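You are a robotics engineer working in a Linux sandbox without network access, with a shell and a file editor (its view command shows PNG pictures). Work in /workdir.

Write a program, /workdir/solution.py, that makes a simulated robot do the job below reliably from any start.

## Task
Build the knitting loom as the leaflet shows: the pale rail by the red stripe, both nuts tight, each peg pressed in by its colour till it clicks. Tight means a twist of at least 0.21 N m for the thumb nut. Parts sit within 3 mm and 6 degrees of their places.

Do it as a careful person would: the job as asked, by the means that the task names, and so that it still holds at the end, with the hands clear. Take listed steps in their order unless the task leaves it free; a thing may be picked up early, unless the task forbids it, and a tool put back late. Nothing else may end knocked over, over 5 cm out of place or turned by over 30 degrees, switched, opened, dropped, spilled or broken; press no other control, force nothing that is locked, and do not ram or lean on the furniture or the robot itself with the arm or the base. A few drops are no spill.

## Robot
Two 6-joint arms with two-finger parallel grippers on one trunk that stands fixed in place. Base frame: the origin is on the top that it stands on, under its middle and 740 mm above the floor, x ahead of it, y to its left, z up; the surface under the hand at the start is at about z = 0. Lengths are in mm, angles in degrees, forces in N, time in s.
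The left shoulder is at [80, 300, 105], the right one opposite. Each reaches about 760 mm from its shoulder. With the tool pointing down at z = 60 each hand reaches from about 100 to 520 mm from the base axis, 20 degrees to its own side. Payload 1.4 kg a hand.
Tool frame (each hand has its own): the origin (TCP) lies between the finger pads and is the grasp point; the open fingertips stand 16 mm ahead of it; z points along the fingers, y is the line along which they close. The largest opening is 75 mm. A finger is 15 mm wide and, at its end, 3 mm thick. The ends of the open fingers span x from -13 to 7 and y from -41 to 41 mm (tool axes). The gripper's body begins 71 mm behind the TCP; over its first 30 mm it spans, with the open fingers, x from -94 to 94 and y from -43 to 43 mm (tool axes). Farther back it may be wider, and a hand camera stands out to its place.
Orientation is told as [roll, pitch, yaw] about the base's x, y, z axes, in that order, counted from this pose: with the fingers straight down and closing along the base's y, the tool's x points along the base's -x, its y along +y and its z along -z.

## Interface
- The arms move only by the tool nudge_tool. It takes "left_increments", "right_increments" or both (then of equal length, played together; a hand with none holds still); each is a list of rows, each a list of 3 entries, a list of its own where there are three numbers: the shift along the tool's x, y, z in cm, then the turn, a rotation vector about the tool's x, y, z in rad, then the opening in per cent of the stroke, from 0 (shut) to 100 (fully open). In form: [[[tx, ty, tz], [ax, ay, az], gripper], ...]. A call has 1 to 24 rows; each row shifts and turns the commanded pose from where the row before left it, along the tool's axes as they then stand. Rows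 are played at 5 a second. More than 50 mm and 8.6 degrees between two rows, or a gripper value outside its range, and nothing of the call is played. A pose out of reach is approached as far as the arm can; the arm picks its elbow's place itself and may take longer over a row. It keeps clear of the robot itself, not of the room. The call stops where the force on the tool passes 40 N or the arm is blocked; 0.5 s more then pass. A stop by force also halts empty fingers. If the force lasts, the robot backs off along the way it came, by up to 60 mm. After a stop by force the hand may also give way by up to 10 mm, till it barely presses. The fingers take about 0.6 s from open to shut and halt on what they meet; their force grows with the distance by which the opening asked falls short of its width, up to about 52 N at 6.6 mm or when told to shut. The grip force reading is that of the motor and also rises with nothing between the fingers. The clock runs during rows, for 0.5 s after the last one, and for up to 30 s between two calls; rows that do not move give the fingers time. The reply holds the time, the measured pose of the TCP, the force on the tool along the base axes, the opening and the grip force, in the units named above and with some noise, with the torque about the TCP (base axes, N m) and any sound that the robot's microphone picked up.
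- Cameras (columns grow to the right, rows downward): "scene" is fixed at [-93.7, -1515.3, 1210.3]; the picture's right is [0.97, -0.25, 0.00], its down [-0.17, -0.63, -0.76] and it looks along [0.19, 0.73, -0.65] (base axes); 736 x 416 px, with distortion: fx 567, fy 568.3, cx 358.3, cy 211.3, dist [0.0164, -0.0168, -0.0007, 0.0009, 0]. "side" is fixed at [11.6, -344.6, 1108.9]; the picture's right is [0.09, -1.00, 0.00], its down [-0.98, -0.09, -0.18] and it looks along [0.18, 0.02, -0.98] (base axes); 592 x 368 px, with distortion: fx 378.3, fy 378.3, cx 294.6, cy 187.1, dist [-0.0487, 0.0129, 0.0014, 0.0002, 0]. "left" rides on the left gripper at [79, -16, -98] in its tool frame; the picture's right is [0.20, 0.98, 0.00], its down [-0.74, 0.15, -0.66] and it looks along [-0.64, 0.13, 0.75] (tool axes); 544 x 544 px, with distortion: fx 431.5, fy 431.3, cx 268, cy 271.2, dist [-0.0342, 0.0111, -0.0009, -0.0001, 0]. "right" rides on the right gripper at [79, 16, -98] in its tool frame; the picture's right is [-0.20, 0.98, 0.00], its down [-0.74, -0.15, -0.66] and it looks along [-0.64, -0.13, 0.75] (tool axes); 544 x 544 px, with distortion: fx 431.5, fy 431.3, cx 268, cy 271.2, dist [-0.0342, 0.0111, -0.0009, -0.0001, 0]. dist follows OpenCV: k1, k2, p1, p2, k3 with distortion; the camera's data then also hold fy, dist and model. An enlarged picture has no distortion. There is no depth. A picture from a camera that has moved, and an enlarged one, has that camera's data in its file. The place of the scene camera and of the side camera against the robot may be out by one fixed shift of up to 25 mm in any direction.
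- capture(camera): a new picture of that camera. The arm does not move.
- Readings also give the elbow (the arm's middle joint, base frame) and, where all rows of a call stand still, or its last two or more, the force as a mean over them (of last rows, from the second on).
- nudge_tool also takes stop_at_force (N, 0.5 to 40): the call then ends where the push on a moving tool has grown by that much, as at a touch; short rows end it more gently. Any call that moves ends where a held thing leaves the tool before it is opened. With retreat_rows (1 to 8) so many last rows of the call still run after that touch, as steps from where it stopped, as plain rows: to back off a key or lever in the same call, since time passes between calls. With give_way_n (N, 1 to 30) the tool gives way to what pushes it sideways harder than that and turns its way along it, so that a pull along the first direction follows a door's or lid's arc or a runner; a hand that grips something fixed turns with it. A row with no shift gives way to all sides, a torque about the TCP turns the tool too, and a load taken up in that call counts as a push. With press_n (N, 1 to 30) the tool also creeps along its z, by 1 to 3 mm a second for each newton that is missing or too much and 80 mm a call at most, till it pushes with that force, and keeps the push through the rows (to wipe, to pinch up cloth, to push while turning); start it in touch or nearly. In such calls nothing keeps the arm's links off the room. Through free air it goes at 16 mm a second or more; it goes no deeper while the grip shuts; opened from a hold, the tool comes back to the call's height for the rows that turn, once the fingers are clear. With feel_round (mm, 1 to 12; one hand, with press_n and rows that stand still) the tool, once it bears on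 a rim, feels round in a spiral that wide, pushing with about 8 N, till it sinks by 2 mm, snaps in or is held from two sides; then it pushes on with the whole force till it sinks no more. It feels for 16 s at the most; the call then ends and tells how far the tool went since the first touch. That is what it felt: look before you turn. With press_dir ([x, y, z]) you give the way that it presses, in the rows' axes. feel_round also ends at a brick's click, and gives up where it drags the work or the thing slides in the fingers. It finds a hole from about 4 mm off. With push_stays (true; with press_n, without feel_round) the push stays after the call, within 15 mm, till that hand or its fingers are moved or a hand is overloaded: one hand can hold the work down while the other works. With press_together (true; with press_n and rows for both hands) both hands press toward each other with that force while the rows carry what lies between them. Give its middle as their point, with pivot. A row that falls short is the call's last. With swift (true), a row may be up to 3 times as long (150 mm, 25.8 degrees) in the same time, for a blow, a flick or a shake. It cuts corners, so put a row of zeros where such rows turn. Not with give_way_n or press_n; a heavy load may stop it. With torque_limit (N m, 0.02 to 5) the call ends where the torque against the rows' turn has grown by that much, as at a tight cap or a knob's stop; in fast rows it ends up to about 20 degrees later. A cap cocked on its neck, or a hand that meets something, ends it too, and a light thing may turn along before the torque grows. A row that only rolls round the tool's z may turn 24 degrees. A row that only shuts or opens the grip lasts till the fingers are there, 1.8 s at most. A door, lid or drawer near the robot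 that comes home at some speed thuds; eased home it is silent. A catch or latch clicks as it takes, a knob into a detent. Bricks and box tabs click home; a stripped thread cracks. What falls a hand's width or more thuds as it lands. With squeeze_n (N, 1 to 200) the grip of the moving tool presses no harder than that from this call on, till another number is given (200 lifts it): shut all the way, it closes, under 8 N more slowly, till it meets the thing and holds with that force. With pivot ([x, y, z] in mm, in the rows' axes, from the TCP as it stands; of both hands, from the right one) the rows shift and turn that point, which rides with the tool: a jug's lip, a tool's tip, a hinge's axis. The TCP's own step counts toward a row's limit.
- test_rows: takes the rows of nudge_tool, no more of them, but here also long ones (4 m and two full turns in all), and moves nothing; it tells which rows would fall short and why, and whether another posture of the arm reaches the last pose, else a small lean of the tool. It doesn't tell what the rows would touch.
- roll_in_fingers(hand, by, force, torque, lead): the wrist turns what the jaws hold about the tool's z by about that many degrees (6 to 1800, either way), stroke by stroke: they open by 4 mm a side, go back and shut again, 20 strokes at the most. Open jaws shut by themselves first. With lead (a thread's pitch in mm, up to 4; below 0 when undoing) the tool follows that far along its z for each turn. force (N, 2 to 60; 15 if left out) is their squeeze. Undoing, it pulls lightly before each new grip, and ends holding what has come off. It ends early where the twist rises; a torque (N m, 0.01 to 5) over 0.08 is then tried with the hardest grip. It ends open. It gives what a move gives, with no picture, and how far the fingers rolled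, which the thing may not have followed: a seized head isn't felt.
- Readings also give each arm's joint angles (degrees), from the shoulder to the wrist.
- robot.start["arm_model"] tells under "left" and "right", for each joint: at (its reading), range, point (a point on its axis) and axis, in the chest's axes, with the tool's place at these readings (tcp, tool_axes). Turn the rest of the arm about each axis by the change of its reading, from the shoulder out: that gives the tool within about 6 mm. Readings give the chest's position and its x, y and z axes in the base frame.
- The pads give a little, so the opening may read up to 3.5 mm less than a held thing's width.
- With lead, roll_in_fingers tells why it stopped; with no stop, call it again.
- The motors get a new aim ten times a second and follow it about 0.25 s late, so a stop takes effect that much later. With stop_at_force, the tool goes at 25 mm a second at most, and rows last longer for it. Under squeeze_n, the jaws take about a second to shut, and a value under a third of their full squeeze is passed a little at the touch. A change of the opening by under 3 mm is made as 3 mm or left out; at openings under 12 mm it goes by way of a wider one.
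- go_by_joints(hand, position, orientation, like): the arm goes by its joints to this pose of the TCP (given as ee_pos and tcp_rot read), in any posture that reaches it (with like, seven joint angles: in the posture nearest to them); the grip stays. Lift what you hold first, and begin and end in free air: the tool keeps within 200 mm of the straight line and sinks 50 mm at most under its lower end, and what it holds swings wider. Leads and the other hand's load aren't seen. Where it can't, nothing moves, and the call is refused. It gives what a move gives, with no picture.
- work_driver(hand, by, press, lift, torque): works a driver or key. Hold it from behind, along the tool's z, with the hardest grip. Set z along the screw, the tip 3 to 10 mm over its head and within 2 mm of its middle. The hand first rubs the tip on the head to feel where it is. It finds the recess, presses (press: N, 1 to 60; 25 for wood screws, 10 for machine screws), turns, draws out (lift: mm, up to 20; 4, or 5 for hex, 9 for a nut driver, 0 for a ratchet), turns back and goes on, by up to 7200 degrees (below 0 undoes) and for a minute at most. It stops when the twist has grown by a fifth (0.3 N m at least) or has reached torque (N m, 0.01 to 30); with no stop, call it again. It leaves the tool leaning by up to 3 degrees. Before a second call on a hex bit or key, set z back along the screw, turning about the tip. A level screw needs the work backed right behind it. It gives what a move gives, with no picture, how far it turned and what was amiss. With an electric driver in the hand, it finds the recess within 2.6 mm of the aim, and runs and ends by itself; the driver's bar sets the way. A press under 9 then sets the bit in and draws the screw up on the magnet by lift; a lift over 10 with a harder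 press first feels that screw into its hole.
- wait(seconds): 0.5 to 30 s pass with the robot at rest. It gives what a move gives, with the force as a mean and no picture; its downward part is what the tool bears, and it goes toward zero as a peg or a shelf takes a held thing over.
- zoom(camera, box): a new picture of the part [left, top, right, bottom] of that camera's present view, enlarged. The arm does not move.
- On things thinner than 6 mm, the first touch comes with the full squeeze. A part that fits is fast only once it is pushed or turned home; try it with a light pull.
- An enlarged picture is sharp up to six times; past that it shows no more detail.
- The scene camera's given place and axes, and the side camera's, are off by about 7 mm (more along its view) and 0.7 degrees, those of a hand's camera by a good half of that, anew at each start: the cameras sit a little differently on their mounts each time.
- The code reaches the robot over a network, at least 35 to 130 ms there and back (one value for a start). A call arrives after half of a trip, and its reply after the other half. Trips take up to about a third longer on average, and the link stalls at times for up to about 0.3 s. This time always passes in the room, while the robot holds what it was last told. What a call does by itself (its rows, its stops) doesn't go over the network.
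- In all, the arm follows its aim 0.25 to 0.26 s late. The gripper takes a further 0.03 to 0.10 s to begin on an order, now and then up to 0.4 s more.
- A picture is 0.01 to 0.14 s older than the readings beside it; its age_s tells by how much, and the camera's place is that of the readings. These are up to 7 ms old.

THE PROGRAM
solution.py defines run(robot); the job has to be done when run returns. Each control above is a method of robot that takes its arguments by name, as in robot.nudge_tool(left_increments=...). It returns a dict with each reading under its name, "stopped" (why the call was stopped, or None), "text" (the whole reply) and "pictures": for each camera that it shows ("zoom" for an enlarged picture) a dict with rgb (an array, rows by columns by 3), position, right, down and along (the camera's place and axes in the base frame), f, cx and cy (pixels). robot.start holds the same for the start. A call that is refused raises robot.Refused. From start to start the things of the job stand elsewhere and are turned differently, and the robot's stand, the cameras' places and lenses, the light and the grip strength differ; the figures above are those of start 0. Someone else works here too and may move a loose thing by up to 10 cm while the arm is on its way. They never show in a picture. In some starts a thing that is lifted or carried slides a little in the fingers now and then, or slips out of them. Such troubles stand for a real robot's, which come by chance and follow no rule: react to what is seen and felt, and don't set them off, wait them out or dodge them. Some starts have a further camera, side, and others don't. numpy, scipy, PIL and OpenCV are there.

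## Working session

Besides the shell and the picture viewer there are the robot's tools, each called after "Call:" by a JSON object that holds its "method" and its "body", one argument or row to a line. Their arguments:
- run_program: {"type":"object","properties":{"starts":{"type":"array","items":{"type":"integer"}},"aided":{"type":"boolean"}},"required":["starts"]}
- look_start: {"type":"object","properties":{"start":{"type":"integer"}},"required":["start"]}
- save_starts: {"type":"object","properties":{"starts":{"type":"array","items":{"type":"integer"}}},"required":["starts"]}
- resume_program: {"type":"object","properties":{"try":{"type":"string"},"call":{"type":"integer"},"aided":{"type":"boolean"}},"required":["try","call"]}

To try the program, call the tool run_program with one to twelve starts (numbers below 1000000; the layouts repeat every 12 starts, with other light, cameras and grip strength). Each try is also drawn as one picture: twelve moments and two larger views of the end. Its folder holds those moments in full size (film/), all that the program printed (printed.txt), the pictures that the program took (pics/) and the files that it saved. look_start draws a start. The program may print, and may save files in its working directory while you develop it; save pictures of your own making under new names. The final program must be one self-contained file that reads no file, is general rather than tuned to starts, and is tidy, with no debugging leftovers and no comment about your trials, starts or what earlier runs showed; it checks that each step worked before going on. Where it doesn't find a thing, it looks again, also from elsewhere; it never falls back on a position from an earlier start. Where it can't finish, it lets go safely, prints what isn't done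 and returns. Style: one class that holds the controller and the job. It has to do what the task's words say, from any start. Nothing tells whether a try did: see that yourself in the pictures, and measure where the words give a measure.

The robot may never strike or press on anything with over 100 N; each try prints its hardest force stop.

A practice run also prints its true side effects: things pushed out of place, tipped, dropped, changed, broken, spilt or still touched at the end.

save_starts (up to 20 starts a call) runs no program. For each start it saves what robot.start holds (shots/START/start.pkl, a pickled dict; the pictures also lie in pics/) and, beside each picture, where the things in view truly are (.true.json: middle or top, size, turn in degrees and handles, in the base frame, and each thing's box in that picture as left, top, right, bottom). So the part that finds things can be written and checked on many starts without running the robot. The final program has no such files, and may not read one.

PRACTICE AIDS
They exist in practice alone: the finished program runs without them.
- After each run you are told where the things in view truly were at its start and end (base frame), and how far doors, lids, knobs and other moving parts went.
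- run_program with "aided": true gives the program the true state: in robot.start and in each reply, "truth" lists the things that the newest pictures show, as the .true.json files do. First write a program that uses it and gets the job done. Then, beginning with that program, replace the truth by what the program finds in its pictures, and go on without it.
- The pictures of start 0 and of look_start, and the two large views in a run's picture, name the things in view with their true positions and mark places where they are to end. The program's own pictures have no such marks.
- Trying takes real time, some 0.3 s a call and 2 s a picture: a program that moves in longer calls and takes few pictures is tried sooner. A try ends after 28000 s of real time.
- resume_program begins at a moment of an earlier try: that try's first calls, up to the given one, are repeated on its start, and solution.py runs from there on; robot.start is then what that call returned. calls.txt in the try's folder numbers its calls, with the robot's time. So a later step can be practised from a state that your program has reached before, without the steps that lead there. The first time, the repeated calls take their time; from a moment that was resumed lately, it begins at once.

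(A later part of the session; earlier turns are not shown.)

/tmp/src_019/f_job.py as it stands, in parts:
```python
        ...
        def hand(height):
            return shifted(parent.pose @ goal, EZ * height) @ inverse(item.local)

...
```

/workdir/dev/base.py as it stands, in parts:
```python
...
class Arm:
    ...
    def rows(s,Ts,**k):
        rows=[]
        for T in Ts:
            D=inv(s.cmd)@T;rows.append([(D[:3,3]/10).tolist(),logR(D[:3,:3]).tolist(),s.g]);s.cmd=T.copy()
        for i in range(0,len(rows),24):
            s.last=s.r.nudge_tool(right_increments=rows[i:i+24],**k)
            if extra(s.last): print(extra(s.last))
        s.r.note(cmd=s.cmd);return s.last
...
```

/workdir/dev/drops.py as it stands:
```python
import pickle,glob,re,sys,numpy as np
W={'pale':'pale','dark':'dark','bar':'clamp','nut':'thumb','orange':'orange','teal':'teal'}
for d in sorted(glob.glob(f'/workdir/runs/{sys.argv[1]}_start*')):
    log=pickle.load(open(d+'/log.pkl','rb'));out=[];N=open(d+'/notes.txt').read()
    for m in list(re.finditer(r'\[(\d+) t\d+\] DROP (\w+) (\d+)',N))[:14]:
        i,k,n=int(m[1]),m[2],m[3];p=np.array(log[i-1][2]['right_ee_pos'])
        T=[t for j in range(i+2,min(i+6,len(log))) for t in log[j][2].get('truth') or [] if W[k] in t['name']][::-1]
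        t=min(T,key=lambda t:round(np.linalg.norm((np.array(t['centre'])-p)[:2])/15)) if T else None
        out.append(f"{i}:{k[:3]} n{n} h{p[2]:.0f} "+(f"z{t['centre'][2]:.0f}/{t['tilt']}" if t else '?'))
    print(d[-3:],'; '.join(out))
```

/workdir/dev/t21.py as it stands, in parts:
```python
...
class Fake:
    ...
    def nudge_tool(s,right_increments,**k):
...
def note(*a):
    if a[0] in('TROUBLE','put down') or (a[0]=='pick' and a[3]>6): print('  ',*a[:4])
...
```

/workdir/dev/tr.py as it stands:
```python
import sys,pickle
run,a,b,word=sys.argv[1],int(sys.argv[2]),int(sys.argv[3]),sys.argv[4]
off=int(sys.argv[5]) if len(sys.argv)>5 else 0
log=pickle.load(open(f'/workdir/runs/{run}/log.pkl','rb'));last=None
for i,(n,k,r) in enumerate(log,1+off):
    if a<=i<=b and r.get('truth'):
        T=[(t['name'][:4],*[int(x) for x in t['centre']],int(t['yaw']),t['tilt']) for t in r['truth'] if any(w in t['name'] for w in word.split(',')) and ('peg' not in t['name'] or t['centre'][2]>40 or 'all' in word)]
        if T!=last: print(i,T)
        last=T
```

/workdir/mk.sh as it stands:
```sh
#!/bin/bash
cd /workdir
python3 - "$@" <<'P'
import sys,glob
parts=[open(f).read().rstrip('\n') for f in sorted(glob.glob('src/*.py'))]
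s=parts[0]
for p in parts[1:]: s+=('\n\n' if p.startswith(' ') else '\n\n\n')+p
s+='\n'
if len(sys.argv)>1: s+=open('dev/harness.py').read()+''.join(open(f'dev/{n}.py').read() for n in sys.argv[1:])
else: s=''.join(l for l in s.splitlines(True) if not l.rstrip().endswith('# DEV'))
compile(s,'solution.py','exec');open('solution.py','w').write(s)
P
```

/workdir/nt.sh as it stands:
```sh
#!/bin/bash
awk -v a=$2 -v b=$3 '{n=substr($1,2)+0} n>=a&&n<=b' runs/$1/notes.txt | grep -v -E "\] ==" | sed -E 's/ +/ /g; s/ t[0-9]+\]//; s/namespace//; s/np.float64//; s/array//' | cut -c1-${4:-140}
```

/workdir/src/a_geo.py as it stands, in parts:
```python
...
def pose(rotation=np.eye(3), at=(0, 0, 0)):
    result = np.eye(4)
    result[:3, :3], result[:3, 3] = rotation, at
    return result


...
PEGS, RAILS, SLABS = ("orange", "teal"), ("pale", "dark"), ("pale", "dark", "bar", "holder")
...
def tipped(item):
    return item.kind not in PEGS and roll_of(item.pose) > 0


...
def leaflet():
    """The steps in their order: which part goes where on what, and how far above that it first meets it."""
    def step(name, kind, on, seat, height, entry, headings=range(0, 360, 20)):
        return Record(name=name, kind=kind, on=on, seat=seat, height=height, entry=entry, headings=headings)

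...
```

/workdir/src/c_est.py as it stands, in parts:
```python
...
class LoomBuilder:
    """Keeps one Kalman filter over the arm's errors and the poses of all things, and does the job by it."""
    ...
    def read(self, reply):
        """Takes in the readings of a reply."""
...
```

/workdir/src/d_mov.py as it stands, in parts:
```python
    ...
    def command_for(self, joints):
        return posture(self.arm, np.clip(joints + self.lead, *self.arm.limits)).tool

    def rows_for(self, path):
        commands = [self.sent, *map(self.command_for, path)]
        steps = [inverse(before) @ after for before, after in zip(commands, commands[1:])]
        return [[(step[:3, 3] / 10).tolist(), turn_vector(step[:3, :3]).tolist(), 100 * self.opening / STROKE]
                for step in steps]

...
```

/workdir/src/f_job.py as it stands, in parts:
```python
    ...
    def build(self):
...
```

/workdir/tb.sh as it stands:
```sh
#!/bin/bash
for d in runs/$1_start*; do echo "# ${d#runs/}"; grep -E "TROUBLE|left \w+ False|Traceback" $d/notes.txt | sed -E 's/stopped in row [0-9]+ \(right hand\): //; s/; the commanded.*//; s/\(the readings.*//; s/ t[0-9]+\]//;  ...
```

```bash
cd /workdir && cat > dev/drop2.py <<'P'
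def main(robot):
    L = LoomBuilder(robot); dice = np.random.default_rng(int(abs(robot.start['right_ee_pos'][2]) * 10) + int(robot.start['left_ee_pos'][2] * 1000))
    play0, pick0, armed = LoomBuilder.play, LoomBuilder.pick, [False]; was = set()
    steps = list(leaflet())[:6]; full = list(leaflet()); fl = finished_loom
    def pick(self, choice):
        if choice.item is not None and tipped(choice.item): was.add(choice.item.kind in RAILS)
        pick0(self, choice); k = choice.item.kind
        armed[0] = (k in RAILS) not in was and dice.random() < (0.6 if k in RAILS else 0.7 if k == 'nut' else 0)
    def play(self, path, **k):
        if not (armed[0] and self.held): return play0(self, path, **k)
        armed[0] = False; n = min(int(dice.integers(2, 10)), len(path) - 2); part = path[:n + 2]; rows = self.rows_for(part)
        for r in rows[n:]: r[2] = min(100, (self.width + 6) / .75)
        self.read(robot.nudge_tool(right_increments=rows)); self.aim, self.sent = part[-1], self.command_for(part[-1])
        play0(self, [self.aim] * 3); note('DROP', self.held.kind, n, self.hand.pose[:3, 3])
        raise RuntimeError('test drop ' + self.held.kind)
    LoomBuilder.play, LoomBuilder.pick = play, pick
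    d0 = LoomBuilder.done; LoomBuilder.done = lambda s, step: step.kind in PEGS or d0(s, step)
    p0 = LoomBuilder.persist; LoomBuilder.persist = lambda s, a, b, tries=30: p0(s, a, lambda: b() or s.searches > 2, tries) and s.searches <= 2
    L.build()
P
./mk.sh drop2; cp -r src /tmp/src_030
```

```text
(no output)
```

Call:
{"method": "run_program", "body": {
  "starts": [156,157,158,159,160,161,162,163,164,165,166,167],
  "aided": true
}}

```text
start 156: the program ran to its end; ended at 1003 s after 781 calls; force stops 0; side effects: none; picture: runs/030_start156/film.png
truly, at the start (base frame, mm): knitting loom stand middle [275.0, -252.0, 41.0], turned -93.0 degrees; pale rail middle [386.0, -237.0, 11.0], turned -91.0 degrees; dark rail middle [469.0, -269.0, 11.0], turned -85.0 degrees; clamp bar middle [167.0, -125.0, 7.0], turned -14.0 degrees; clamp bar middle [462.0, -21.0, 7.0], turned -128.0 degrees; orange loom peg middle [243.0, -466.0, 34.0], turned 90.0 degrees; teal loom peg middle [358.0, -522.0, 7.0], turned 126.0 degrees; orange loom peg middle [243.0, -508.0, 34.0], turned 90.0 degrees; teal loom peg middle [383.0, -604.0, 7.0], turned 90.0 degrees; orange loom peg middle [177.0, -615.0, 7.0], turned -78.0 degrees; teal loom peg middle [89.0, -442.0, 7.0], turned -14.0 degrees; orange loom peg middle [386.0, -459.0, 7.0], turned -137.0 degrees; teal loom peg middle [288.0, -634.0, 34.0], turned 90.0 degrees; orange loom peg middle [288.0, -550.0, 34.0], turned 90.0 degrees; teal loom peg middle [243.0, -592.0, 34.0], turned 90.0 degrees; thumb nut middle [62.0, 85.0, 8.0], turned 148.0 degrees
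truly, at the end (base frame, mm): knitting loom stand middle [275.0, -252.0, 41.0], turned -93.0 degrees; pale rail middle [247.0, -251.0, 45.0], turned -93.0 degrees; dark rail middle [303.0, -254.0, 45.0], turned -93.0 degrees; clamp bar middle [281.0, -122.0, 63.0], turned -93.0 degrees; clamp bar middle [267.0, -381.0, 63.0], turned -93.0 degrees; orange loom peg middle [243.0, -466.0, 34.0], turned 90.0 degrees; teal loom peg middle [358.0, -522.0, 7.0], turned 126.0 degrees; orange loom peg middle [243.0, -508.0, 34.0], turned 90.0 degrees; teal loom peg middle [383.0, -604.0, 7.0], turned 90.0 degrees; orange loom peg middle [177.0, -615.0, 7.0], turned -78.0 degrees; teal loom peg middle [89.0, -442.0, 7.0], turned -14.0 degrees; orange loom peg middle [386.0, -459.0, 7.0], turned -137.0 degrees; teal loom peg middle [288.0, -634.0, 34.0], turned 90.0 degrees; orange loom peg middle [288.0, -550.0, 34.0], turned 90.0 degrees; teal loom peg middle [243.0, -592.0, 34.0], turned 90.0 degrees; thumb nut middle [268.0, -382.0, 77.0], turned 63.0 degrees
The loom is built.

start 157: the program ran to its end; ended at 1227 s after 1071 calls; force stops 0; side effects: none; picture: runs/030_start157/film.png
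truly, at the start (base frame, mm): knitting loom stand middle [243.0, -218.0, 41.0], turned -102.0 degrees; pale rail middle [412.0, -198.0, 11.0], turned -89.0 degrees; dark rail middle [466.0, -298.0, 11.0], turned 88.0 degrees; clamp bar middle [85.0, -39.0, 7.0], turned -2.0 degrees; clamp bar middle [261.0, 16.0, 7.0], turned 84.0 degrees; orange loom peg middle [324.0, -420.0, 7.0], turned -180.0 degrees; teal loom peg middle [386.0, -513.0, 7.0], turned 4.0 degrees; orange loom peg middle [243.0, -508.0, 34.0], turned 90.0 degrees; teal loom peg middle [433.0, -566.0, 7.0], turned -81.0 degrees; orange loom peg middle [112.0, -631.0, 7.0], turned -77.0 degrees; teal loom peg middle [243.0, -550.0, 34.0], turned 90.0 degrees; orange loom peg middle [327.0, -476.0, 7.0], turned 84.0 degrees; teal loom peg middle [366.0, -576.0, 7.0], turned -65.0 degrees; orange loom peg middle [288.0, -550.0, 34.0], turned 90.0 degrees; teal loom peg middle [243.0, -592.0, 34.0], turned 90.0 degrees; thumb nut middle [249.0, 236.0, 8.0], turned 77.0 degrees
truly, at the end (base frame, mm): knitting loom stand middle [243.0, -218.0, 41.0], turned -102.0 degrees; pale rail middle [215.0, -212.0, 45.0], turned -102.0 degrees; dark rail middle [269.0, -224.0, 45.0], turned 78.0 degrees; clamp bar middle [215.0, -345.0, 63.0], turned -102.0 degrees; clamp bar middle [269.0, -91.0, 63.0], turned 78.0 degrees; orange loom peg middle [324.0, -420.0, 7.0], turned -180.0 degrees; teal loom peg middle [386.0, -513.0, 7.0], turned 4.0 degrees; orange loom peg middle [243.0, -508.0, 34.0], turned 90.0 degrees; teal loom peg middle [433.0, -566.0, 7.0], turned -81.0 degrees; orange loom peg middle [112.0, -631.0, 7.0], turned -77.0 degrees; teal loom peg middle [243.0, -550.0, 34.0], turned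 90.0 degrees; orange loom peg middle [327.0, -476.0, 7.0], turned 84.0 degrees; teal loom peg middle [366.0, -576.0, 7.0], turned -65.0 degrees; orange loom peg middle [288.0, -550.0, 34.0], turned 90.0 degrees; teal loom peg middle [243.0, -592.0, 34.0], turned 90.0 degrees; thumb nut middle [288.0, -48.0, 8.0], turned 70.0 degrees
Not done: right thumb nut. The last trouble: a nut part was not where it had been.

start 158: the program ran to its end; ended at 733 s after 581 calls; force stops 0; side effects: none; picture: runs/030_start158/film.png
truly, at the start (base frame, mm): knitting loom stand middle [280.0, -250.0, 41.0], turned -90.0 degrees; pale rail middle [380.0, -236.0, 11.0], turned -94.0 degrees; dark rail middle [441.0, -377.0, 11.0], turned -89.0 degrees; clamp bar middle [349.0, 47.0, 7.0], turned -11.0 degrees; clamp bar middle [141.0, -136.0, 7.0], turned -122.0 degrees; orange loom peg middle [146.0, -444.0, 7.0], turned 9.0 degrees; teal loom peg middle [288.0, -508.0, 34.0], turned 90.0 degrees; orange loom peg middle [243.0, -508.0, 34.0], turned 90.0 degrees; teal loom peg middle [288.0, -592.0, 34.0], turned 90.0 degrees; orange loom peg middle [131.0, -643.0, 7.0], turned -46.0 degrees; teal loom peg middle [95.0, -503.0, 7.0], turned -103.0 degrees; orange loom peg middle [338.0, -479.0, 7.0], turned -139.0 degrees; teal loom peg middle [288.0, -634.0, 34.0], turned 90.0 degrees; orange loom peg middle [288.0, -550.0, 34.0], turned 90.0 degrees; teal loom peg middle [186.0, -547.0, 7.0], turned 85.0 degrees; thumb nut middle [285.0, 22.0, 8.0], turned -54.0 degrees
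truly, at the end (base frame, mm): knitting loom stand middle [280.0, -250.0, 41.0], turned -90.0 degrees; pale rail middle [252.0, -251.0, 45.0], turned -90.0 degrees; dark rail middle [308.0, -250.0, 45.0], turned 90.0 degrees; clamp bar middle [281.0, -381.0, 63.0], turned -90.0 degrees; clamp bar middle [279.0, -121.0, 63.0], turned 90.0 degrees; orange loom peg middle [146.0, -444.0, 7.0], turned 9.0 degrees; teal loom peg middle [288.0, -508.0, 34.0], turned 90.0 degrees; orange loom peg middle [243.0, -508.0, 34.0], turned 90.0 degrees; teal loom peg middle [288.0, -592.0, 34.0], turned 90.0 degrees; orange loom peg middle [131.0, -643.0, 7.0], turned -46.0 degrees; teal loom peg middle [95.0, -503.0, 7.0], turned -103.0 degrees; orange loom peg middle [338.0, -479.0, 7.0], turned -139.0 degrees; teal loom peg middle [288.0, -634.0, 34.0], turned 90.0 degrees; orange loom peg middle [288.0, -550.0, 34.0], turned 90.0 degrees; teal loom peg middle [186.0, -547.0, 7.0], turned 85.0 degrees; thumb nut middle [280.0, -380.0, 77.0], turned 142.0 degrees
The loom is built.

start 159: the program ran to its end; ended at 758 s after 586 calls; force stops 0; side effects: none; picture: runs/030_start159/film.png
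truly, at the start (base frame, mm): knitting loom stand middle [265.0, -253.0, 41.0], turned -89.0 degrees; pale rail middle [379.0, -322.0, 11.0], turned -92.0 degrees; dark rail middle [468.0, -142.0, 11.0], turned -95.0 degrees; clamp bar middle [401.0, -12.0, 7.0], turned 176.0 degrees; clamp bar middle [140.0, -76.0, 7.0], turned 57.0 degrees; orange loom peg middle [165.0, -389.0, 7.0], turned 78.0 degrees; teal loom peg middle [288.0, -508.0, 34.0], turned 90.0 degrees; orange loom peg middle [70.0, -432.0, 7.0], turned -34.0 degrees; teal loom peg middle [385.0, -538.0, 7.0], turned 30.0 degrees; orange loom peg middle [133.0, -735.0, 7.0], turned -95.0 degrees; teal loom peg middle [152.0, -530.0, 7.0], turned 131.0 degrees; orange loom peg middle [288.0, -466.0, 34.0], turned 90.0 degrees; teal loom peg middle [431.0, -602.0, 7.0], turned 127.0 degrees; orange loom peg middle [288.0, -550.0, 34.0], turned 90.0 degrees; teal loom peg middle [243.0, -592.0, 34.0], turned 90.0 degrees; thumb nut middle [244.0, 74.0, 8.0], turned 126.0 degrees
truly, at the end (base frame, mm): knitting loom stand middle [265.0, -253.0, 41.0], turned -89.0 degrees; pale rail middle [237.0, -253.0, 45.0], turned -89.0 degrees; dark rail middle [293.0, -252.0, 45.0], turned 91.0 degrees; clamp bar middle [267.0, -382.0, 63.0], turned 91.0 degrees; clamp bar middle [263.0, -122.0, 63.0], turned -89.0 degrees; orange loom peg middle [165.0, -389.0, 7.0], turned 78.0 degrees; teal loom peg middle [288.0, -508.0, 34.0], turned 90.0 degrees; orange loom peg middle [70.0, -432.0, 7.0], turned -34.0 degrees; teal loom peg middle [385.0, -538.0, 7.0], turned 30.0 degrees; orange loom peg middle [133.0, -735.0, 7.0], turned -95.0 degrees; teal loom peg middle [152.0, -530.0, 7.0], turned 131.0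 degrees; orange loom peg middle [288.0, -466.0, 34.0], turned 90.0 degrees; teal loom peg middle [431.0, -602.0, 7.0], turned 127.0 degrees; orange loom peg middle [288.0, -550.0, 34.0], turned 90.0 degrees; teal loom peg middle [243.0, -592.0, 34.0], turned 90.0 degrees; thumb nut middle [267.0, -383.0, 77.0], turned 128.0 degrees
The loom is built.

start 160: the program ran to its end; ended at 1012 s after 931 calls; force stops 0; side effects: none; picture: runs/030_start160/film.png
truly, at the start (base frame, mm): knitting loom stand middle [280.0, -235.0, 41.0], turned -91.0 degrees; pale rail middle [390.0, -250.0, 11.0], turned -90.0 degrees; dark rail middle [446.0, -237.0, 11.0], turned -93.0 degrees; clamp bar middle [283.0, 21.0, 7.0], turned -72.0 degrees; clamp bar middle [111.0, -102.0, 7.0], turned 21.0 degrees; orange loom peg middle [131.0, -389.0, 7.0], turned 178.0 degrees; teal loom peg middle [420.0, -463.0, 7.0], turned -57.0 degrees; orange loom peg middle [149.0, -479.0, 7.0], turned 164.0 degrees; teal loom peg middle [282.0, -577.0, 34.0], turned 89.0 degrees; orange loom peg middle [130.0, -711.0, 7.0], turned 164.0 degrees; teal loom peg middle [238.0, -534.0, 34.0], turned 89.0 degrees; orange loom peg middle [337.0, -437.0, 7.0], turned -89.0 degrees; teal loom peg middle [339.0, -696.0, 7.0], turned -159.0 degrees; orange loom peg middle [283.0, -535.0, 34.0], turned 89.0 degrees; teal loom peg middle [155.0, -609.0, 7.0], turned 83.0 degrees; thumb nut middle [149.0, 85.0, 8.0], turned -37.0 degrees
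truly, at the end (base frame, mm): knitting loom stand middle [280.0, -235.0, 41.0], turned -91.0 degrees; pale rail middle [252.0, -234.0, 45.0], turned -91.0 degrees; dark rail middle [308.0, -235.0, 45.0], turned -91.0 degrees; clamp bar middle [282.0, -105.0, 63.0], turned -91.0 degrees; clamp bar middle [277.0, -364.0, 63.0], turned -91.0 degrees; orange loom peg middle [131.0, -389.0, 7.0], turned 178.0 degrees; teal loom peg middle [420.0, -463.0, 7.0], turned -57.0 degrees; orange loom peg middle [149.0, -479.0, 7.0], turned 164.0 degrees; teal loom peg middle [282.0, -577.0, 34.0], turned 89.0 degrees; orange loom peg middle [130.0, -711.0, 7.0], turned 164.0 degrees; teal loom peg middle [238.0, -534.0, 34.0], turned 89.0 degrees; orange loom peg middle [337.0, -437.0, 7.0], turned -89.0 degrees; teal loom peg middle [339.0, -696.0, 7.0], turned -159.0 degrees; orange loom peg middle [283.0, -535.0, 34.0], turned 89.0 degrees; teal loom peg middle [155.0, -609.0, 7.0], turned 83.0 degrees; thumb nut middle [283.0, -105.0, 77.0], turned 8.0 degrees
The loom is built.

start 161: the program ran to its end; ended at 1077 s after 859 calls; force stops 0; side effects: none; picture: runs/030_start161/film.png
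truly, at the start (base frame, mm): knitting loom stand middle [271.0, -258.0, 41.0], turned -90.0 degrees; pale rail middle [381.0, -245.0, 11.0], turned -93.0 degrees; dark rail middle [453.0, -258.0, 11.0], turned 99.0 degrees; clamp bar middle [476.0, -2.0, 7.0], turned -67.0 degrees; clamp bar middle [216.0, -27.0, 7.0], turned -102.0 degrees; orange loom peg middle [243.0, -466.0, 34.0], turned 90.0 degrees; teal loom peg middle [345.0, -521.0, 7.0], turned 53.0 degrees; orange loom peg middle [80.0, -502.0, 7.0], turned -90.0 degrees; teal loom peg middle [288.0, -592.0, 34.0], turned 90.0 degrees; orange loom peg middle [169.0, -702.0, 7.0], turned 161.0 degrees; teal loom peg middle [143.0, -524.0, 7.0], turned 69.0 degrees; orange loom peg middle [402.0, -437.0, 7.0], turned 171.0 degrees; teal loom peg middle [301.0, -696.0, 7.0], turned 173.0 degrees; orange loom peg middle [288.0, -550.0, 34.0], turned 90.0 degrees; teal loom peg middle [163.0, -577.0, 7.0], turned 142.0 degrees; thumb nut middle [306.0, 103.0, 8.0], turned 128.0 degrees
truly, at the end (base frame, mm): knitting loom stand middle [271.0, -258.0, 41.0], turned -90.0 degrees; pale rail middle [242.0, -258.0, 45.0], turned -90.0 degrees; dark rail middle [298.0, -258.0, 45.0], turned -90.0 degrees; clamp bar middle [271.0, -387.0, 63.0], turned -90.0 degrees; clamp bar middle [269.0, -128.0, 63.0], turned -90.0 degrees; orange loom peg middle [243.0, -466.0, 34.0], turned 90.0 degrees; teal loom peg middle [345.0, -521.0, 7.0], turned 53.0 degrees; orange loom peg middle [80.0, -502.0, 7.0], turned -90.0 degrees; teal loom peg middle [288.0, -592.0, 34.0], turned 90.0 degrees; orange loom peg middle [169.0, -702.0, 7.0], turned 161.0 degrees; teal loom peg middle [143.0, -524.0, 7.0], turned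 69.0 degrees; orange loom peg middle [402.0, -437.0, 7.0], turned 171.0 degrees; teal loom peg middle [301.0, -696.0, 7.0], turned 173.0 degrees; orange loom peg middle [288.0, -550.0, 34.0], turned 90.0 degrees; teal loom peg middle [163.0, -577.0, 7.0], turned 142.0 degrees; thumb nut middle [270.0, -128.0, 77.0], turned 175.0 degrees
The loom is built.

start 162: the program ran to its end; ended at 808 s after 649 calls; force stops 0; side effects: none; picture: runs/030_start162/film.png
truly, at the start (base frame, mm): knitting loom stand middle [268.0, -250.0, 41.0], turned -94.0 degrees; pale rail middle [384.0, -166.0, 11.0], turned -86.0 degrees; dark rail middle [461.0, -297.0, 11.0], turned -88.0 degrees; clamp bar middle [279.0, -21.0, 7.0], turned -169.0 degrees; clamp bar middle [131.0, -123.0, 7.0], turned 13.0 degrees; orange loom peg middle [102.0, -454.0, 7.0], turned -142.0 degrees; teal loom peg middle [386.0, -486.0, 7.0], turned 88.0 degrees; orange loom peg middle [196.0, -484.0, 7.0], turned -167.0 degrees; teal loom peg middle [288.0, -592.0, 34.0], turned 90.0 degrees; orange loom peg middle [181.0, -683.0, 7.0], turned -121.0 degrees; teal loom peg middle [160.0, -520.0, 7.0], turned 95.0 degrees; orange loom peg middle [387.0, -375.0, 7.0], turned 108.0 degrees; teal loom peg middle [355.0, -743.0, 7.0], turned -73.0 degrees; orange loom peg middle [380.0, -589.0, 7.0], turned -63.0 degrees; teal loom peg middle [83.0, -592.0, 7.0], turned -65.0 degrees; thumb nut middle [130.0, 27.0, 8.0], turned 127.0 degrees
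truly, at the end (base frame, mm): knitting loom stand middle [268.0, -250.0, 41.0], turned -94.0 degrees; pale rail middle [240.0, -249.0, 45.0], turned -94.0 degrees; dark rail middle [295.0, -252.0, 45.0], turned 86.0 degrees; clamp bar middle [259.0, -380.0, 63.0], turned 86.0 degrees; clamp bar middle [275.0, -120.0, 63.0], turned -94.0 degrees; orange loom peg middle [102.0, -454.0, 7.0], turned -142.0 degrees; teal loom peg middle [386.0, -486.0, 7.0], turned 88.0 degrees; orange loom peg middle [196.0, -484.0, 7.0], turned -167.0 degrees; teal loom peg middle [288.0, -592.0, 34.0], turned 90.0 degrees; orange loom peg middle [181.0, -683.0, 7.0], turned -121.0 degrees; teal loom peg middle [160.0, -520.0, 7.0], turned 95.0 degrees; orange loom peg middle [387.0, -375.0, 7.0], turned 108.0 degrees; teal loom peg middle [355.0, -743.0, 7.0], turned -73.0 degrees; orange loom peg middle [380.0, -589.0, 7.0], turned -63.0 degrees; teal loom peg middle [83.0, -592.0, 7.0], turned -65.0 degrees; thumb nut middle [276.0, -120.0, 77.0], turned -140.0 degrees
The loom is built.

start 163: the program ran to its end; ended at 898 s after 724 calls; force stops 0; side effects: none; picture: runs/030_start163/film.png
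truly, at the start (base frame, mm): knitting loom stand middle [261.0, -265.0, 41.0], turned -87.0 degrees; pale rail middle [379.0, -235.0, 11.0], turned -90.0 degrees; dark rail middle [435.0, -232.0, 11.0], turned -86.0 degrees; clamp bar middle [429.0, -15.0, 7.0], turned 158.0 degrees; clamp bar middle [185.0, -42.0, 7.0], turned -75.0 degrees; orange loom peg middle [243.0, -466.0, 34.0], turned 90.0 degrees; teal loom peg middle [347.0, -523.0, 7.0], turned -46.0 degrees; orange loom peg middle [68.0, -472.0, 7.0], turned -87.0 degrees; teal loom peg middle [431.0, -510.0, 7.0], turned 172.0 degrees; orange loom peg middle [203.0, -707.0, 7.0], turned -130.0 degrees; teal loom peg middle [243.0, -550.0, 34.0], turned 90.0 degrees; orange loom peg middle [387.0, -453.0, 7.0], turned 169.0 degrees; teal loom peg middle [283.0, -726.0, 7.0], turned 93.0 degrees; orange loom peg middle [371.0, -607.0, 7.0], turned -67.0 degrees; teal loom peg middle [192.0, -558.0, 7.0], turned 83.0 degrees; thumb nut middle [270.0, 52.0, 8.0], turned -119.0 degrees
truly, at the end (base frame, mm): knitting loom stand middle [261.0, -266.0, 41.0], turned -87.0 degrees; pale rail middle [233.0, -267.0, 45.0], turned -87.0 degrees; dark rail middle [289.0, -265.0, 45.0], turned -87.0 degrees; clamp bar middle [267.0, -395.0, 63.0], turned 93.0 degrees; clamp bar middle [255.0, -136.0, 63.0], turned -87.0 degrees; orange loom peg middle [243.0, -466.0, 34.0], turned 90.0 degrees; teal loom peg middle [347.0, -523.0, 7.0], turned -46.0 degrees; orange loom peg middle [68.0, -472.0, 7.0], turned -87.0 degrees; teal loom peg middle [431.0, -510.0, 7.0], turned 172.0 degrees; orange loom peg middle [203.0, -707.0, 7.0], turned -130.0 degrees; teal loom peg middle [243.0, -550.0, 34.0],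 turned 90.0 degrees; orange loom peg middle [387.0, -453.0, 7.0], turned 169.0 degrees; teal loom peg middle [283.0, -726.0, 7.0], turned 93.0 degrees; orange loom peg middle [371.0, -607.0, 7.0], turned -67.0 degrees; teal loom peg middle [192.0, -558.0, 7.0], turned 83.0 degrees; thumb nut middle [255.0, -136.0, 77.0], turned -142.0 degrees
The loom is built.

start 164: the program ran to its end; ended at 1307 s after 1014 calls; force stops 0; side effects: none; picture: runs/030_start164/film.png
truly, at the start (base frame, mm): knitting loom stand middle [280.0, -200.0, 41.0], turned -90.0 degrees; pale rail middle [411.0, -224.0, 11.0], turned -93.0 degrees; dark rail middle [479.0, -90.0, 11.0], turned 94.0 degrees; clamp bar middle [390.0, 52.0, 7.0], turned -69.0 degrees; clamp bar middle [266.0, 15.0, 7.0], turned -123.0 degrees; orange loom peg middle [156.0, -274.0, 7.0], turned -158.0 degrees; teal loom peg middle [473.0, -434.0, 7.0], turned -103.0 degrees; orange loom peg middle [243.0, -458.0, 34.0], turned 90.0 degrees; teal loom peg middle [405.0, -533.0, 7.0], turned 13.0 degrees; orange loom peg middle [164.0, -502.0, 7.0], turned -151.0 degrees; teal loom peg middle [243.0, -500.0, 34.0], turned 90.0 degrees; orange loom peg middle [430.0, -410.0, 7.0], turned 81.0 degrees; teal loom peg middle [176.0, -675.0, 7.0], turned -115.0 degrees; orange loom peg middle [288.0, -500.0, 34.0], turned 90.0 degrees; teal loom peg middle [243.0, -542.0, 34.0], turned 90.0 degrees; thumb nut middle [163.0, 126.0, 8.0], turned 163.0 degrees
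truly, at the end (base frame, mm): knitting loom stand middle [280.0, -199.0, 41.0], turned -90.0 degrees; pale rail middle [252.0, -199.0, 45.0], turned 90.0 degrees; dark rail middle [308.0, -199.0, 45.0], turned -90.0 degrees; clamp bar middle [280.0, -329.0, 63.0], turned -90.0 degrees; clamp bar middle [280.0, -69.0, 63.0], turned 90.0 degrees; orange loom peg middle [170.0, -114.0, 7.0], turned 11.0 degrees; teal loom peg middle [473.0, -434.0, 7.0], turned -103.0 degrees; orange loom peg middle [243.0, -458.0, 34.0], turned 90.0 degrees; teal loom peg middle [405.0, -533.0, 7.0], turned 13.0 degrees; orange loom peg middle [164.0, -502.0, 7.0], turned -151.0 degrees; teal loom peg middle [243.0, -500.0, 34.0], turned 90.0 degrees; orange loom peg middle [430.0, -410.0, 7.0], turned 81.0 degrees; teal loom peg middle [176.0, -675.0, 7.0], turned -115.0 degrees; orange loom peg middle [288.0, -500.0, 34.0], turned 90.0 degrees; teal loom peg middle [243.0, -542.0, 34.0], turned 90.0 degrees; thumb nut middle [280.0, -69.0, 77.0], turned -72.0 degrees
The loom is built.

start 165: the program ran to its end; ended at 1050 s after 848 calls; force stops 1, the hardest at 40 N; side effects: none; picture: runs/030_start165/film.png
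truly, at the start (base frame, mm): knitting loom stand middle [267.0, -253.0, 41.0], turned -85.0 degrees; pale rail middle [381.0, -242.0, 11.0], turned -92.0 degrees; dark rail middle [444.0, -226.0, 11.0], turned -90.0 degrees; clamp bar middle [378.0, 6.0, 7.0], turned -42.0 degrees; clamp bar middle [248.0, -14.0, 7.0], turned -121.0 degrees; orange loom peg middle [150.0, -338.0, 7.0], turned 103.0 degrees; teal loom peg middle [414.0, -454.0, 7.0], turned 100.0 degrees; orange loom peg middle [243.0, -508.0, 34.0], turned 90.0 degrees; teal loom peg middle [322.0, -604.0, 7.0], turned 154.0 degrees; orange loom peg middle [123.0, -699.0, 7.0], turned -76.0 degrees; teal loom peg middle [243.0, -550.0, 34.0], turned 90.0 degrees; orange loom peg middle [363.0, -489.0, 7.0], turned 116.0 degrees; teal loom peg middle [344.0, -725.0, 7.0], turned -108.0 degrees; orange loom peg middle [350.0, -563.0, 7.0], turned 156.0 degrees; teal loom peg middle [90.0, -500.0, 7.0], turned 160.0 degrees; thumb nut middle [121.0, 47.0, 8.0], turned 126.0 degrees
truly, at the end (base frame, mm): knitting loom stand middle [267.0, -252.0, 41.0], turned -85.0 degrees; pale rail middle [239.0, -255.0, 45.0], turned 96.0 degrees; dark rail middle [294.0, -250.0, 45.0], turned -84.0 degrees; clamp bar middle [278.0, -382.0, 63.0], turned -84.0 degrees; clamp bar middle [254.0, -123.0, 63.0], turned -84.0 degrees; orange loom peg middle [150.0, -338.0, 7.0], turned 103.0 degrees; teal loom peg middle [414.0, -454.0, 7.0], turned 100.0 degrees; orange loom peg middle [243.0, -508.0, 34.0], turned 90.0 degrees; teal loom peg middle [322.0, -604.0, 7.0], turned 154.0 degrees; orange loom peg middle [123.0, -699.0, 7.0], turned -76.0 degrees; teal loom peg middle [243.0, -550.0, 34.0],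 turned 90.0 degrees; orange loom peg middle [363.0, -489.0, 7.0], turned 116.0 degrees; teal loom peg middle [344.0, -725.0, 7.0], turned -108.0 degrees; orange loom peg middle [350.0, -563.0, 7.0], turned 156.0 degrees; teal loom peg middle [90.0, -500.0, 7.0], turned 160.0 degrees; thumb nut middle [279.0, -382.0, 77.0], turned 14.0 degrees
The loom is built.

start 166: the program ran to its end; ended at 1116 s after 805 calls; force stops 0; side effects: none; picture: runs/030_start166/film.png
truly, at the start (base frame, mm): knitting loom stand middle [280.0, -150.0, 41.0], turned -90.0 degrees; pale rail middle [403.0, -155.0, 11.0], turned -88.0 degrees; dark rail middle [478.0, -195.0, 11.0], turned 84.0 degrees; clamp bar middle [119.0, -127.0, 7.0], turned 99.0 degrees; clamp bar middle [352.0, 89.0, 7.0], turned -68.0 degrees; orange loom peg middle [171.0, -350.0, 7.0], turned 85.0 degrees; teal loom peg middle [323.0, -396.0, 7.0], turned 93.0 degrees; orange loom peg middle [243.0, -408.0, 34.0], turned 90.0 degrees; teal loom peg middle [364.0, -526.0, 7.0], turned 53.0 degrees; orange loom peg middle [187.0, -521.0, 7.0], turned -148.0 degrees; teal loom peg middle [243.0, -450.0, 34.0], turned 90.0 degrees; orange loom peg middle [393.0, -345.0, 7.0], turned 67.0 degrees; teal loom peg middle [352.0, -604.0, 7.0], turned -114.0 degrees; orange loom peg middle [430.0, -437.0, 7.0], turned 153.0 degrees; teal loom peg middle [243.0, -492.0, 34.0], turned 90.0 degrees; thumb nut middle [163.0, 180.0, 8.0], turned 153.0 degrees
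truly, at the end (base frame, mm): knitting loom stand middle [280.0, -150.0, 41.0], turned -90.0 degrees; pale rail middle [252.0, -151.0, 45.0], turned -90.0 degrees; dark rail middle [308.0, -151.0, 45.0], turned 90.0 degrees; clamp bar middle [280.0, -19.0, 63.0], turned 90.0 degrees; clamp bar middle [279.0, -280.0, 63.0], turned -90.0 degrees; orange loom peg middle [171.0, -350.0, 7.0], turned 85.0 degrees; teal loom peg middle [323.0, -396.0, 7.0], turned 93.0 degrees; orange loom peg middle [243.0, -408.0, 34.0], turned 90.0 degrees; teal loom peg middle [364.0, -526.0, 7.0], turned 53.0 degrees; orange loom peg middle [187.0, -521.0, 7.0], turned -148.0 degrees; teal loom peg middle [243.0, -450.0, 34.0], turned 90.0 degrees; orange loom peg middle [393.0, -345.0, 7.0], turned 67.0 degrees; teal loom peg middle [352.0, -604.0, 7.0], turned -114.0 degrees; orange loom peg middle [430.0, -437.0, 7.0], turned 153.0 degrees; teal loom peg middle [243.0, -492.0, 34.0], turned 90.0 degrees; thumb nut middle [280.0, -20.0, 77.0], turned -59.0 degrees
Not done: right thumb nut. The last trouble: the right thumb nut is nowhere to be seen.

start 167: the program ran to its end; ended at 633 s after 481 calls; force stops 0; side effects: none; picture: runs/030_start167/film.png
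truly, at the start (base frame, mm): knitting loom stand middle [280.0, -150.0, 41.0], turned -90.0 degrees; pale rail middle [408.0, -187.0, 11.0], turned -88.0 degrees; dark rail middle [473.0, -135.0, 11.0], turned 93.0 degrees; clamp bar middle [169.0, 82.0, 7.0], turned -165.0 degrees; clamp bar middle [346.0, 85.0, 7.0], turned 86.0 degrees; orange loom peg middle [132.0, -185.0, 7.0], turned 85.0 degrees; teal loom peg middle [411.0, -403.0, 7.0], turned 83.0 degrees; orange loom peg middle [158.0, -372.0, 7.0], turned -4.0 degrees; teal loom peg middle [288.0, -492.0, 34.0], turned 90.0 degrees; orange loom peg middle [262.0, -596.0, 7.0], turned -85.0 degrees; teal loom peg middle [87.0, -422.0, 7.0], turned 162.0 degrees; orange loom peg middle [344.0, -336.0, 7.0], turned 138.0 degrees; teal loom peg middle [422.0, -508.0, 7.0], turned -89.0 degrees; orange loom peg middle [288.0, -450.0, 34.0], turned 90.0 degrees; teal loom peg middle [96.0, -499.0, 7.0], turned -90.0 degrees; thumb nut middle [64.0, 140.0, 8.0], turned -83.0 degrees
truly, at the end (base frame, mm): knitting loom stand middle [278.0, -118.0, 41.0], turned -92.0 degrees; pale rail middle [373.0, -83.0, 27.0], turned -25.0 degrees; dark rail middle [473.0, -135.0, 11.0], turned 93.0 degrees; clamp bar middle [169.0, 82.0, 7.0], turned -165.0 degrees; clamp bar middle [346.0, 85.0, 7.0], turned 86.0 degrees; orange loom peg middle [132.0, -185.0, 7.0], turned 85.0 degrees; teal loom peg middle [399.0, -401.0, 7.0], turned 170.0 degrees; orange loom peg middle [158.0, -372.0, 7.0], turned -4.0 degrees; teal loom peg middle [288.0, -492.0, 34.0], turned 90.0 degrees; orange loom peg middle [262.0, -596.0, 7.0], turned -85.0 degrees; teal loom peg middle [87.0, -422.0, 7.0], turned 162.0 degrees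; orange loom peg middle [344.0, -336.0, 7.0], turned 138.0 degrees; teal loom peg middle [422.0, -508.0, 7.0], turned -89.0 degrees; orange loom peg middle [288.0, -450.0, 34.0], turned 90.0 degrees; teal loom peg middle [96.0, -499.0, 7.0], turned -90.0 degrees; thumb nut middle [64.0, 140.0, 8.0], turned -83.0 degrees
Not done: pale rail, dark rail, left clamp bar, right clamp bar, left thumb nut, right thumb nut. The last trouble: a pale part was not where it had been.
```

```bash
cd /workdir && python3 dev/drops.py 030; ./tb.sh 030 | cut -c1-900
```

```text
156 286:nut n3 h91 z8/0; 314:nut n3 h85 z8/0; 342:nut n3 h89 z8/0; 374:nut n2 h85 z8/0; 403:nut n4 h94 z8/0; 431:nut n9 h112 z8/0; 613:nut n5 h82 z8/0; 643:nut n2 h104 z8/0; 673:nut n7 h102 z8/0
157 93:pal n4 h119 z13/90; 367:nut n5 h45 z8/0; 526:nut n2 h91 z8/0; 684:nut n2 h42 z8/0; 768:nut n6 h48 z8/0; 796:nut n9 h127 z8/0; 829:nut n6 h135 z8/0
158 389:nut n2 h93 ?
159 73:pal n8 h169 z13/90; 464:nut n6 h91 z8/0
160 127:dar n5 h105 z11/0; 475:nut n7 h49 z77/0; 521:nut n2 h97 z77/0; 564:nut n8 h112 z77/0; 611:nut n6 h118 z77/0; 661:nut n7 h132 z77/0
161 71:pal n7 h112 z11/180; 392:nut n6 h86 z8/0; 424:nut n7 h101 z8/0; 453:nut n3 h81 z8/0; 482:nut n6 h96 z8/0; 512:nut n4 h98 z8/180
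162 76:pal n5 h121 z11/0; 268:nut n6 h105 z8/0; 299:nut n8 h112 z8/0; 336:nut n3 h108 z8/0; 374:nut n4 h112 z8/0; 522:nut n8 h95 z77/0
163 75:pal n3 h114 z11/0; 123:pal n6 h124 z11/0; 155:pal n4 h119 z11/0; 227:dar n4 h97 z11/0; 553:nut n2 h40 z77/0
164 108:pal n9 h126 z13/90; 529:nut n9 h130 z8/0; 724:nut n2 h61 z77/0; 750:nut n5 h82 z77/0; 778:nut n4 h76 z77/0; 808:nut n9 h102 z77/0; 841:nut n4 h99 z77/0; 868:nut n7 h106 z77/0
165 73:pal n3 h114 z11/0; 102:pal n5 h119 z11/0; 132:pal n6 h113 z17/64; 486:nut n8 h113 z8/180; 518:nut n5 h94 z8/180; 550:nut n8 h107 z8/180
166 123:dar n6 h101 z11/0; 173:dar n5 h106 z11/0; 208:dar n3 h95 z11/0; 441:nut n6 h115 z8/0; 609:nut n7 h53 z77/0; 647:nut n7 h125 z77/0
167 
# 030_start156
101 a dark part has moved x1; 286 test drop nut x6; 582 the held part doesn't show in the fingers x1; 583 the held thing left the tool x1; 613 test drop nut x3
# 030_start157
67 the held thing left the tool x1; 93 test drop pale x1; 298 the held thing left the tool x1; 367 test drop nut x1; 383 a pose is out of reach x8; 498 a nut part was not where it had been x1; 526 test drop nut x5; 878 a nut part was not where it had been x8
# 030_start158
389 test drop nut x1
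# 030_start159
73 test drop pale x1; 98 a pale part has moved x1; 464 test drop nut x1
# 030_start160
127 test drop dark x1; 152 a dark part has moved x1; 475 test drop nut x5; 696 a nut part has moved x2
# 030_start161
71 test drop pale x1; 128 a pale part was not where it had been x1; 184 a pale part has moved x1; 392 test drop nut x5
# 030_start162
76 test drop pale x1; 268 test drop nut x5
# 030_start163
75 test drop pale x1; 94 a pale part has moved x1; 123 test drop pale x2; 227 test drop dark x1; 553 test drop nut x1; 575 a nut part has moved x1
# 030_start164
108 test drop pale x1; 126 a pale part was not where it had been x1; 171 a pale part has moved x1; 219 a pale part was not where it had been x1; 259 a pale part has moved x1; 283 the held thing left the tool x1; 389 a bar part has moved x2; 529 test drop nut x1; 677 a nut part has moved x1; 724 test drop nut x6
# 030_start165
73 test drop pale x3; 158 the force on the tool passed its limit at 40 N x1; 281 a pale part has moved x1; 378 a bar part has moved x1; 486 test drop nut x3
# 030_start166
123 test drop dark x1; 142 a dark part has moved x1; 173 test drop dark x2; 441 test drop nut x3; 749 the right thumb nut is nowhere to be seen x2
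# 030_start167
68 a pale part has moved x1; 160 the held thing left the tool x1; 201 a pale part was not where it had been x4; 297 a pose is out of reach x1; 364 a pale part was not where it had been x6
```

```bash
cd /workdir && ./nt.sh 030_start167 48 400 170; python3 dev/tr.py 030_start167 48 400 pale knitting
```

```text
[48 survey {'stand': 1, 'holder': 1, 'pale': 1, 'dark': 1, 'bar': 2, 'nut': 2, 'orange': 5, 'teal': 5}
[48 STEP pale rail
[63 pick pale [ 402.87 -184.93 11.02] 0.49 (spot=([0. , 0. , 9.5]), width=26, opening=40, heading=0, lean=0, skew=0, cant=0, direct=True, cost=0.0)
[67 TWIN pale 250 0.48 158 0.92 72 180
[67 surprise dark table 20.52 230 0.99 [-1.38 0.67 -1.33 0.06 0.17 -0.03]
[68 TROUBLE a pale part has moved
[80 pick pale [ 402.91 -180.88 11.05] 4.48 (spot=([-0., -0., 4.]), width=26, opening=40, heading=0, lean=0, skew=0, cant=0, direct=False, cost=0.0)
[93 at grip [-0.75 -0.65 0.28 -0.07 0.22 -0.04] [-0.9, 0.6, 1.7]
[96 held 25.6 [-0.43 -0.34 9.43] [0. 0. 1.]
[113 place risk 6.21
[113 put down [ 401.7 -141.45 24.94]
[122 TWIN pale 230 0.89 239 0.93 23 180
[136 pick pale [ 429.82 -140.73 11.03] 6.57 (spot=([0., 0., 4.]), width=26, opening=33.0, heading=0, lean=0, skew=0, cant=0, direct=False, cost=0.0)
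[150 at grip [-0.7 0.49 -0.91 0.04 0.17 -0.01] [-0.8, -0.4, 2.5]
[153 held 25.6 [ 0.73 -0.31 8.14] [0.01 0. 1. ]
[157 place risk 6.12
[157 put down [ 402.89 -142.46 24.23]
[160 !! nudge_tool ['stopped in row 6 (right hand): the held thing left the tool; the commanded pose is now the measured one']
[160 TROUBLE stopped in row 6 (right hand): the held thing left the tool; the commanded pose is now the measured one
[185 pick pale [ 507.64 -145.52 13. ] 13.39 (spot=([ 0., 7., 11.]), width=22, opening=32, heading=180, lean=0, skew=0, cant=0, direct=False, cost=0.0)
[201 TROUBLE a pale part was not where it had been
[212 pick pale [ 507.65 -149.65 13. ] 13.57 (spot=([-0., 7., 11.]), width=22, opening=32, heading=180, lean=0, skew=0, cant=0, direct=False, cost=0.0)
[234 TROUBLE a pale part was not where it had been
[245 pick pale [ 506.54 -150.14 12.99] 13.76 (spot=([-0., 7., 11.]), width=22, opening=32, heading=0, lean=15, skew=0, cant=0, direct=False, cost=0.5)
[259 surprise dark table 33.43 138 0.8 [-2.26 -0.44 -1.7 -0.01 0.2 -0.03]
[259 surprise orange table 15.36 46 1.0 [-2.24 0.04 -0.43 0.09 0.21 -0.36]
[259 TROUBLE a pale part was not where it had been
[270 pick pale [ 508.34 -149.32 12.97] 13.45 (spot=([ 0., 7., 11.]), width=22, opening=36, heading=180, lean=0, skew=0, cant=0, direct=False, cost=0.0)
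[282 surprise pale table 13.81 57 0.63 [-1.05 -0.37 -1.85 0.07 0.19 -0.05]
[282 surprise dark table 18.92 153 0.76 [ 0.7 0.05 1.03 -0.05 -0.05 0.01]
[282 TROUBLE a pale part was not where it had been
[292 pick pale [ 507.87 -149.72 12.92] 13.37 (spot=([ 0., 7., 11.]), width=22, opening=32, heading=180, lean=0, skew=0, cant=0, direct=False, cost=0.0)
[297 TROUBLE a pose is out of reach
[308 pick pale [ 507.86 -149.71 12.92] 16.37 (spot=([ 0., 7., 11.]), width=22, opening=32, heading=180, lean=0, skew=0, cant=0, direct=False, cost=0.0)
[364 TROUBLE a pale part was not where it had been
[390 pick pale [371.48 -70.94 11.01] 4.26 (spot=([0., 0., 4.]), width=26, opening=40, heading=0, lean=0, skew=0, cant=0, direct=False, cost=0.0)
[400 TROUBLE a pale part was not where it had beenTraceback (most recent call last):
  File "/workdir/dev/tr.py", line 3, in <module>
    off=int(sys.argv[5]) if len(sys.argv)>5 else 0
        ~~~^^^^^^^^^^^^^
ValueError: invalid literal for int() with base 10: 'knitting'
```

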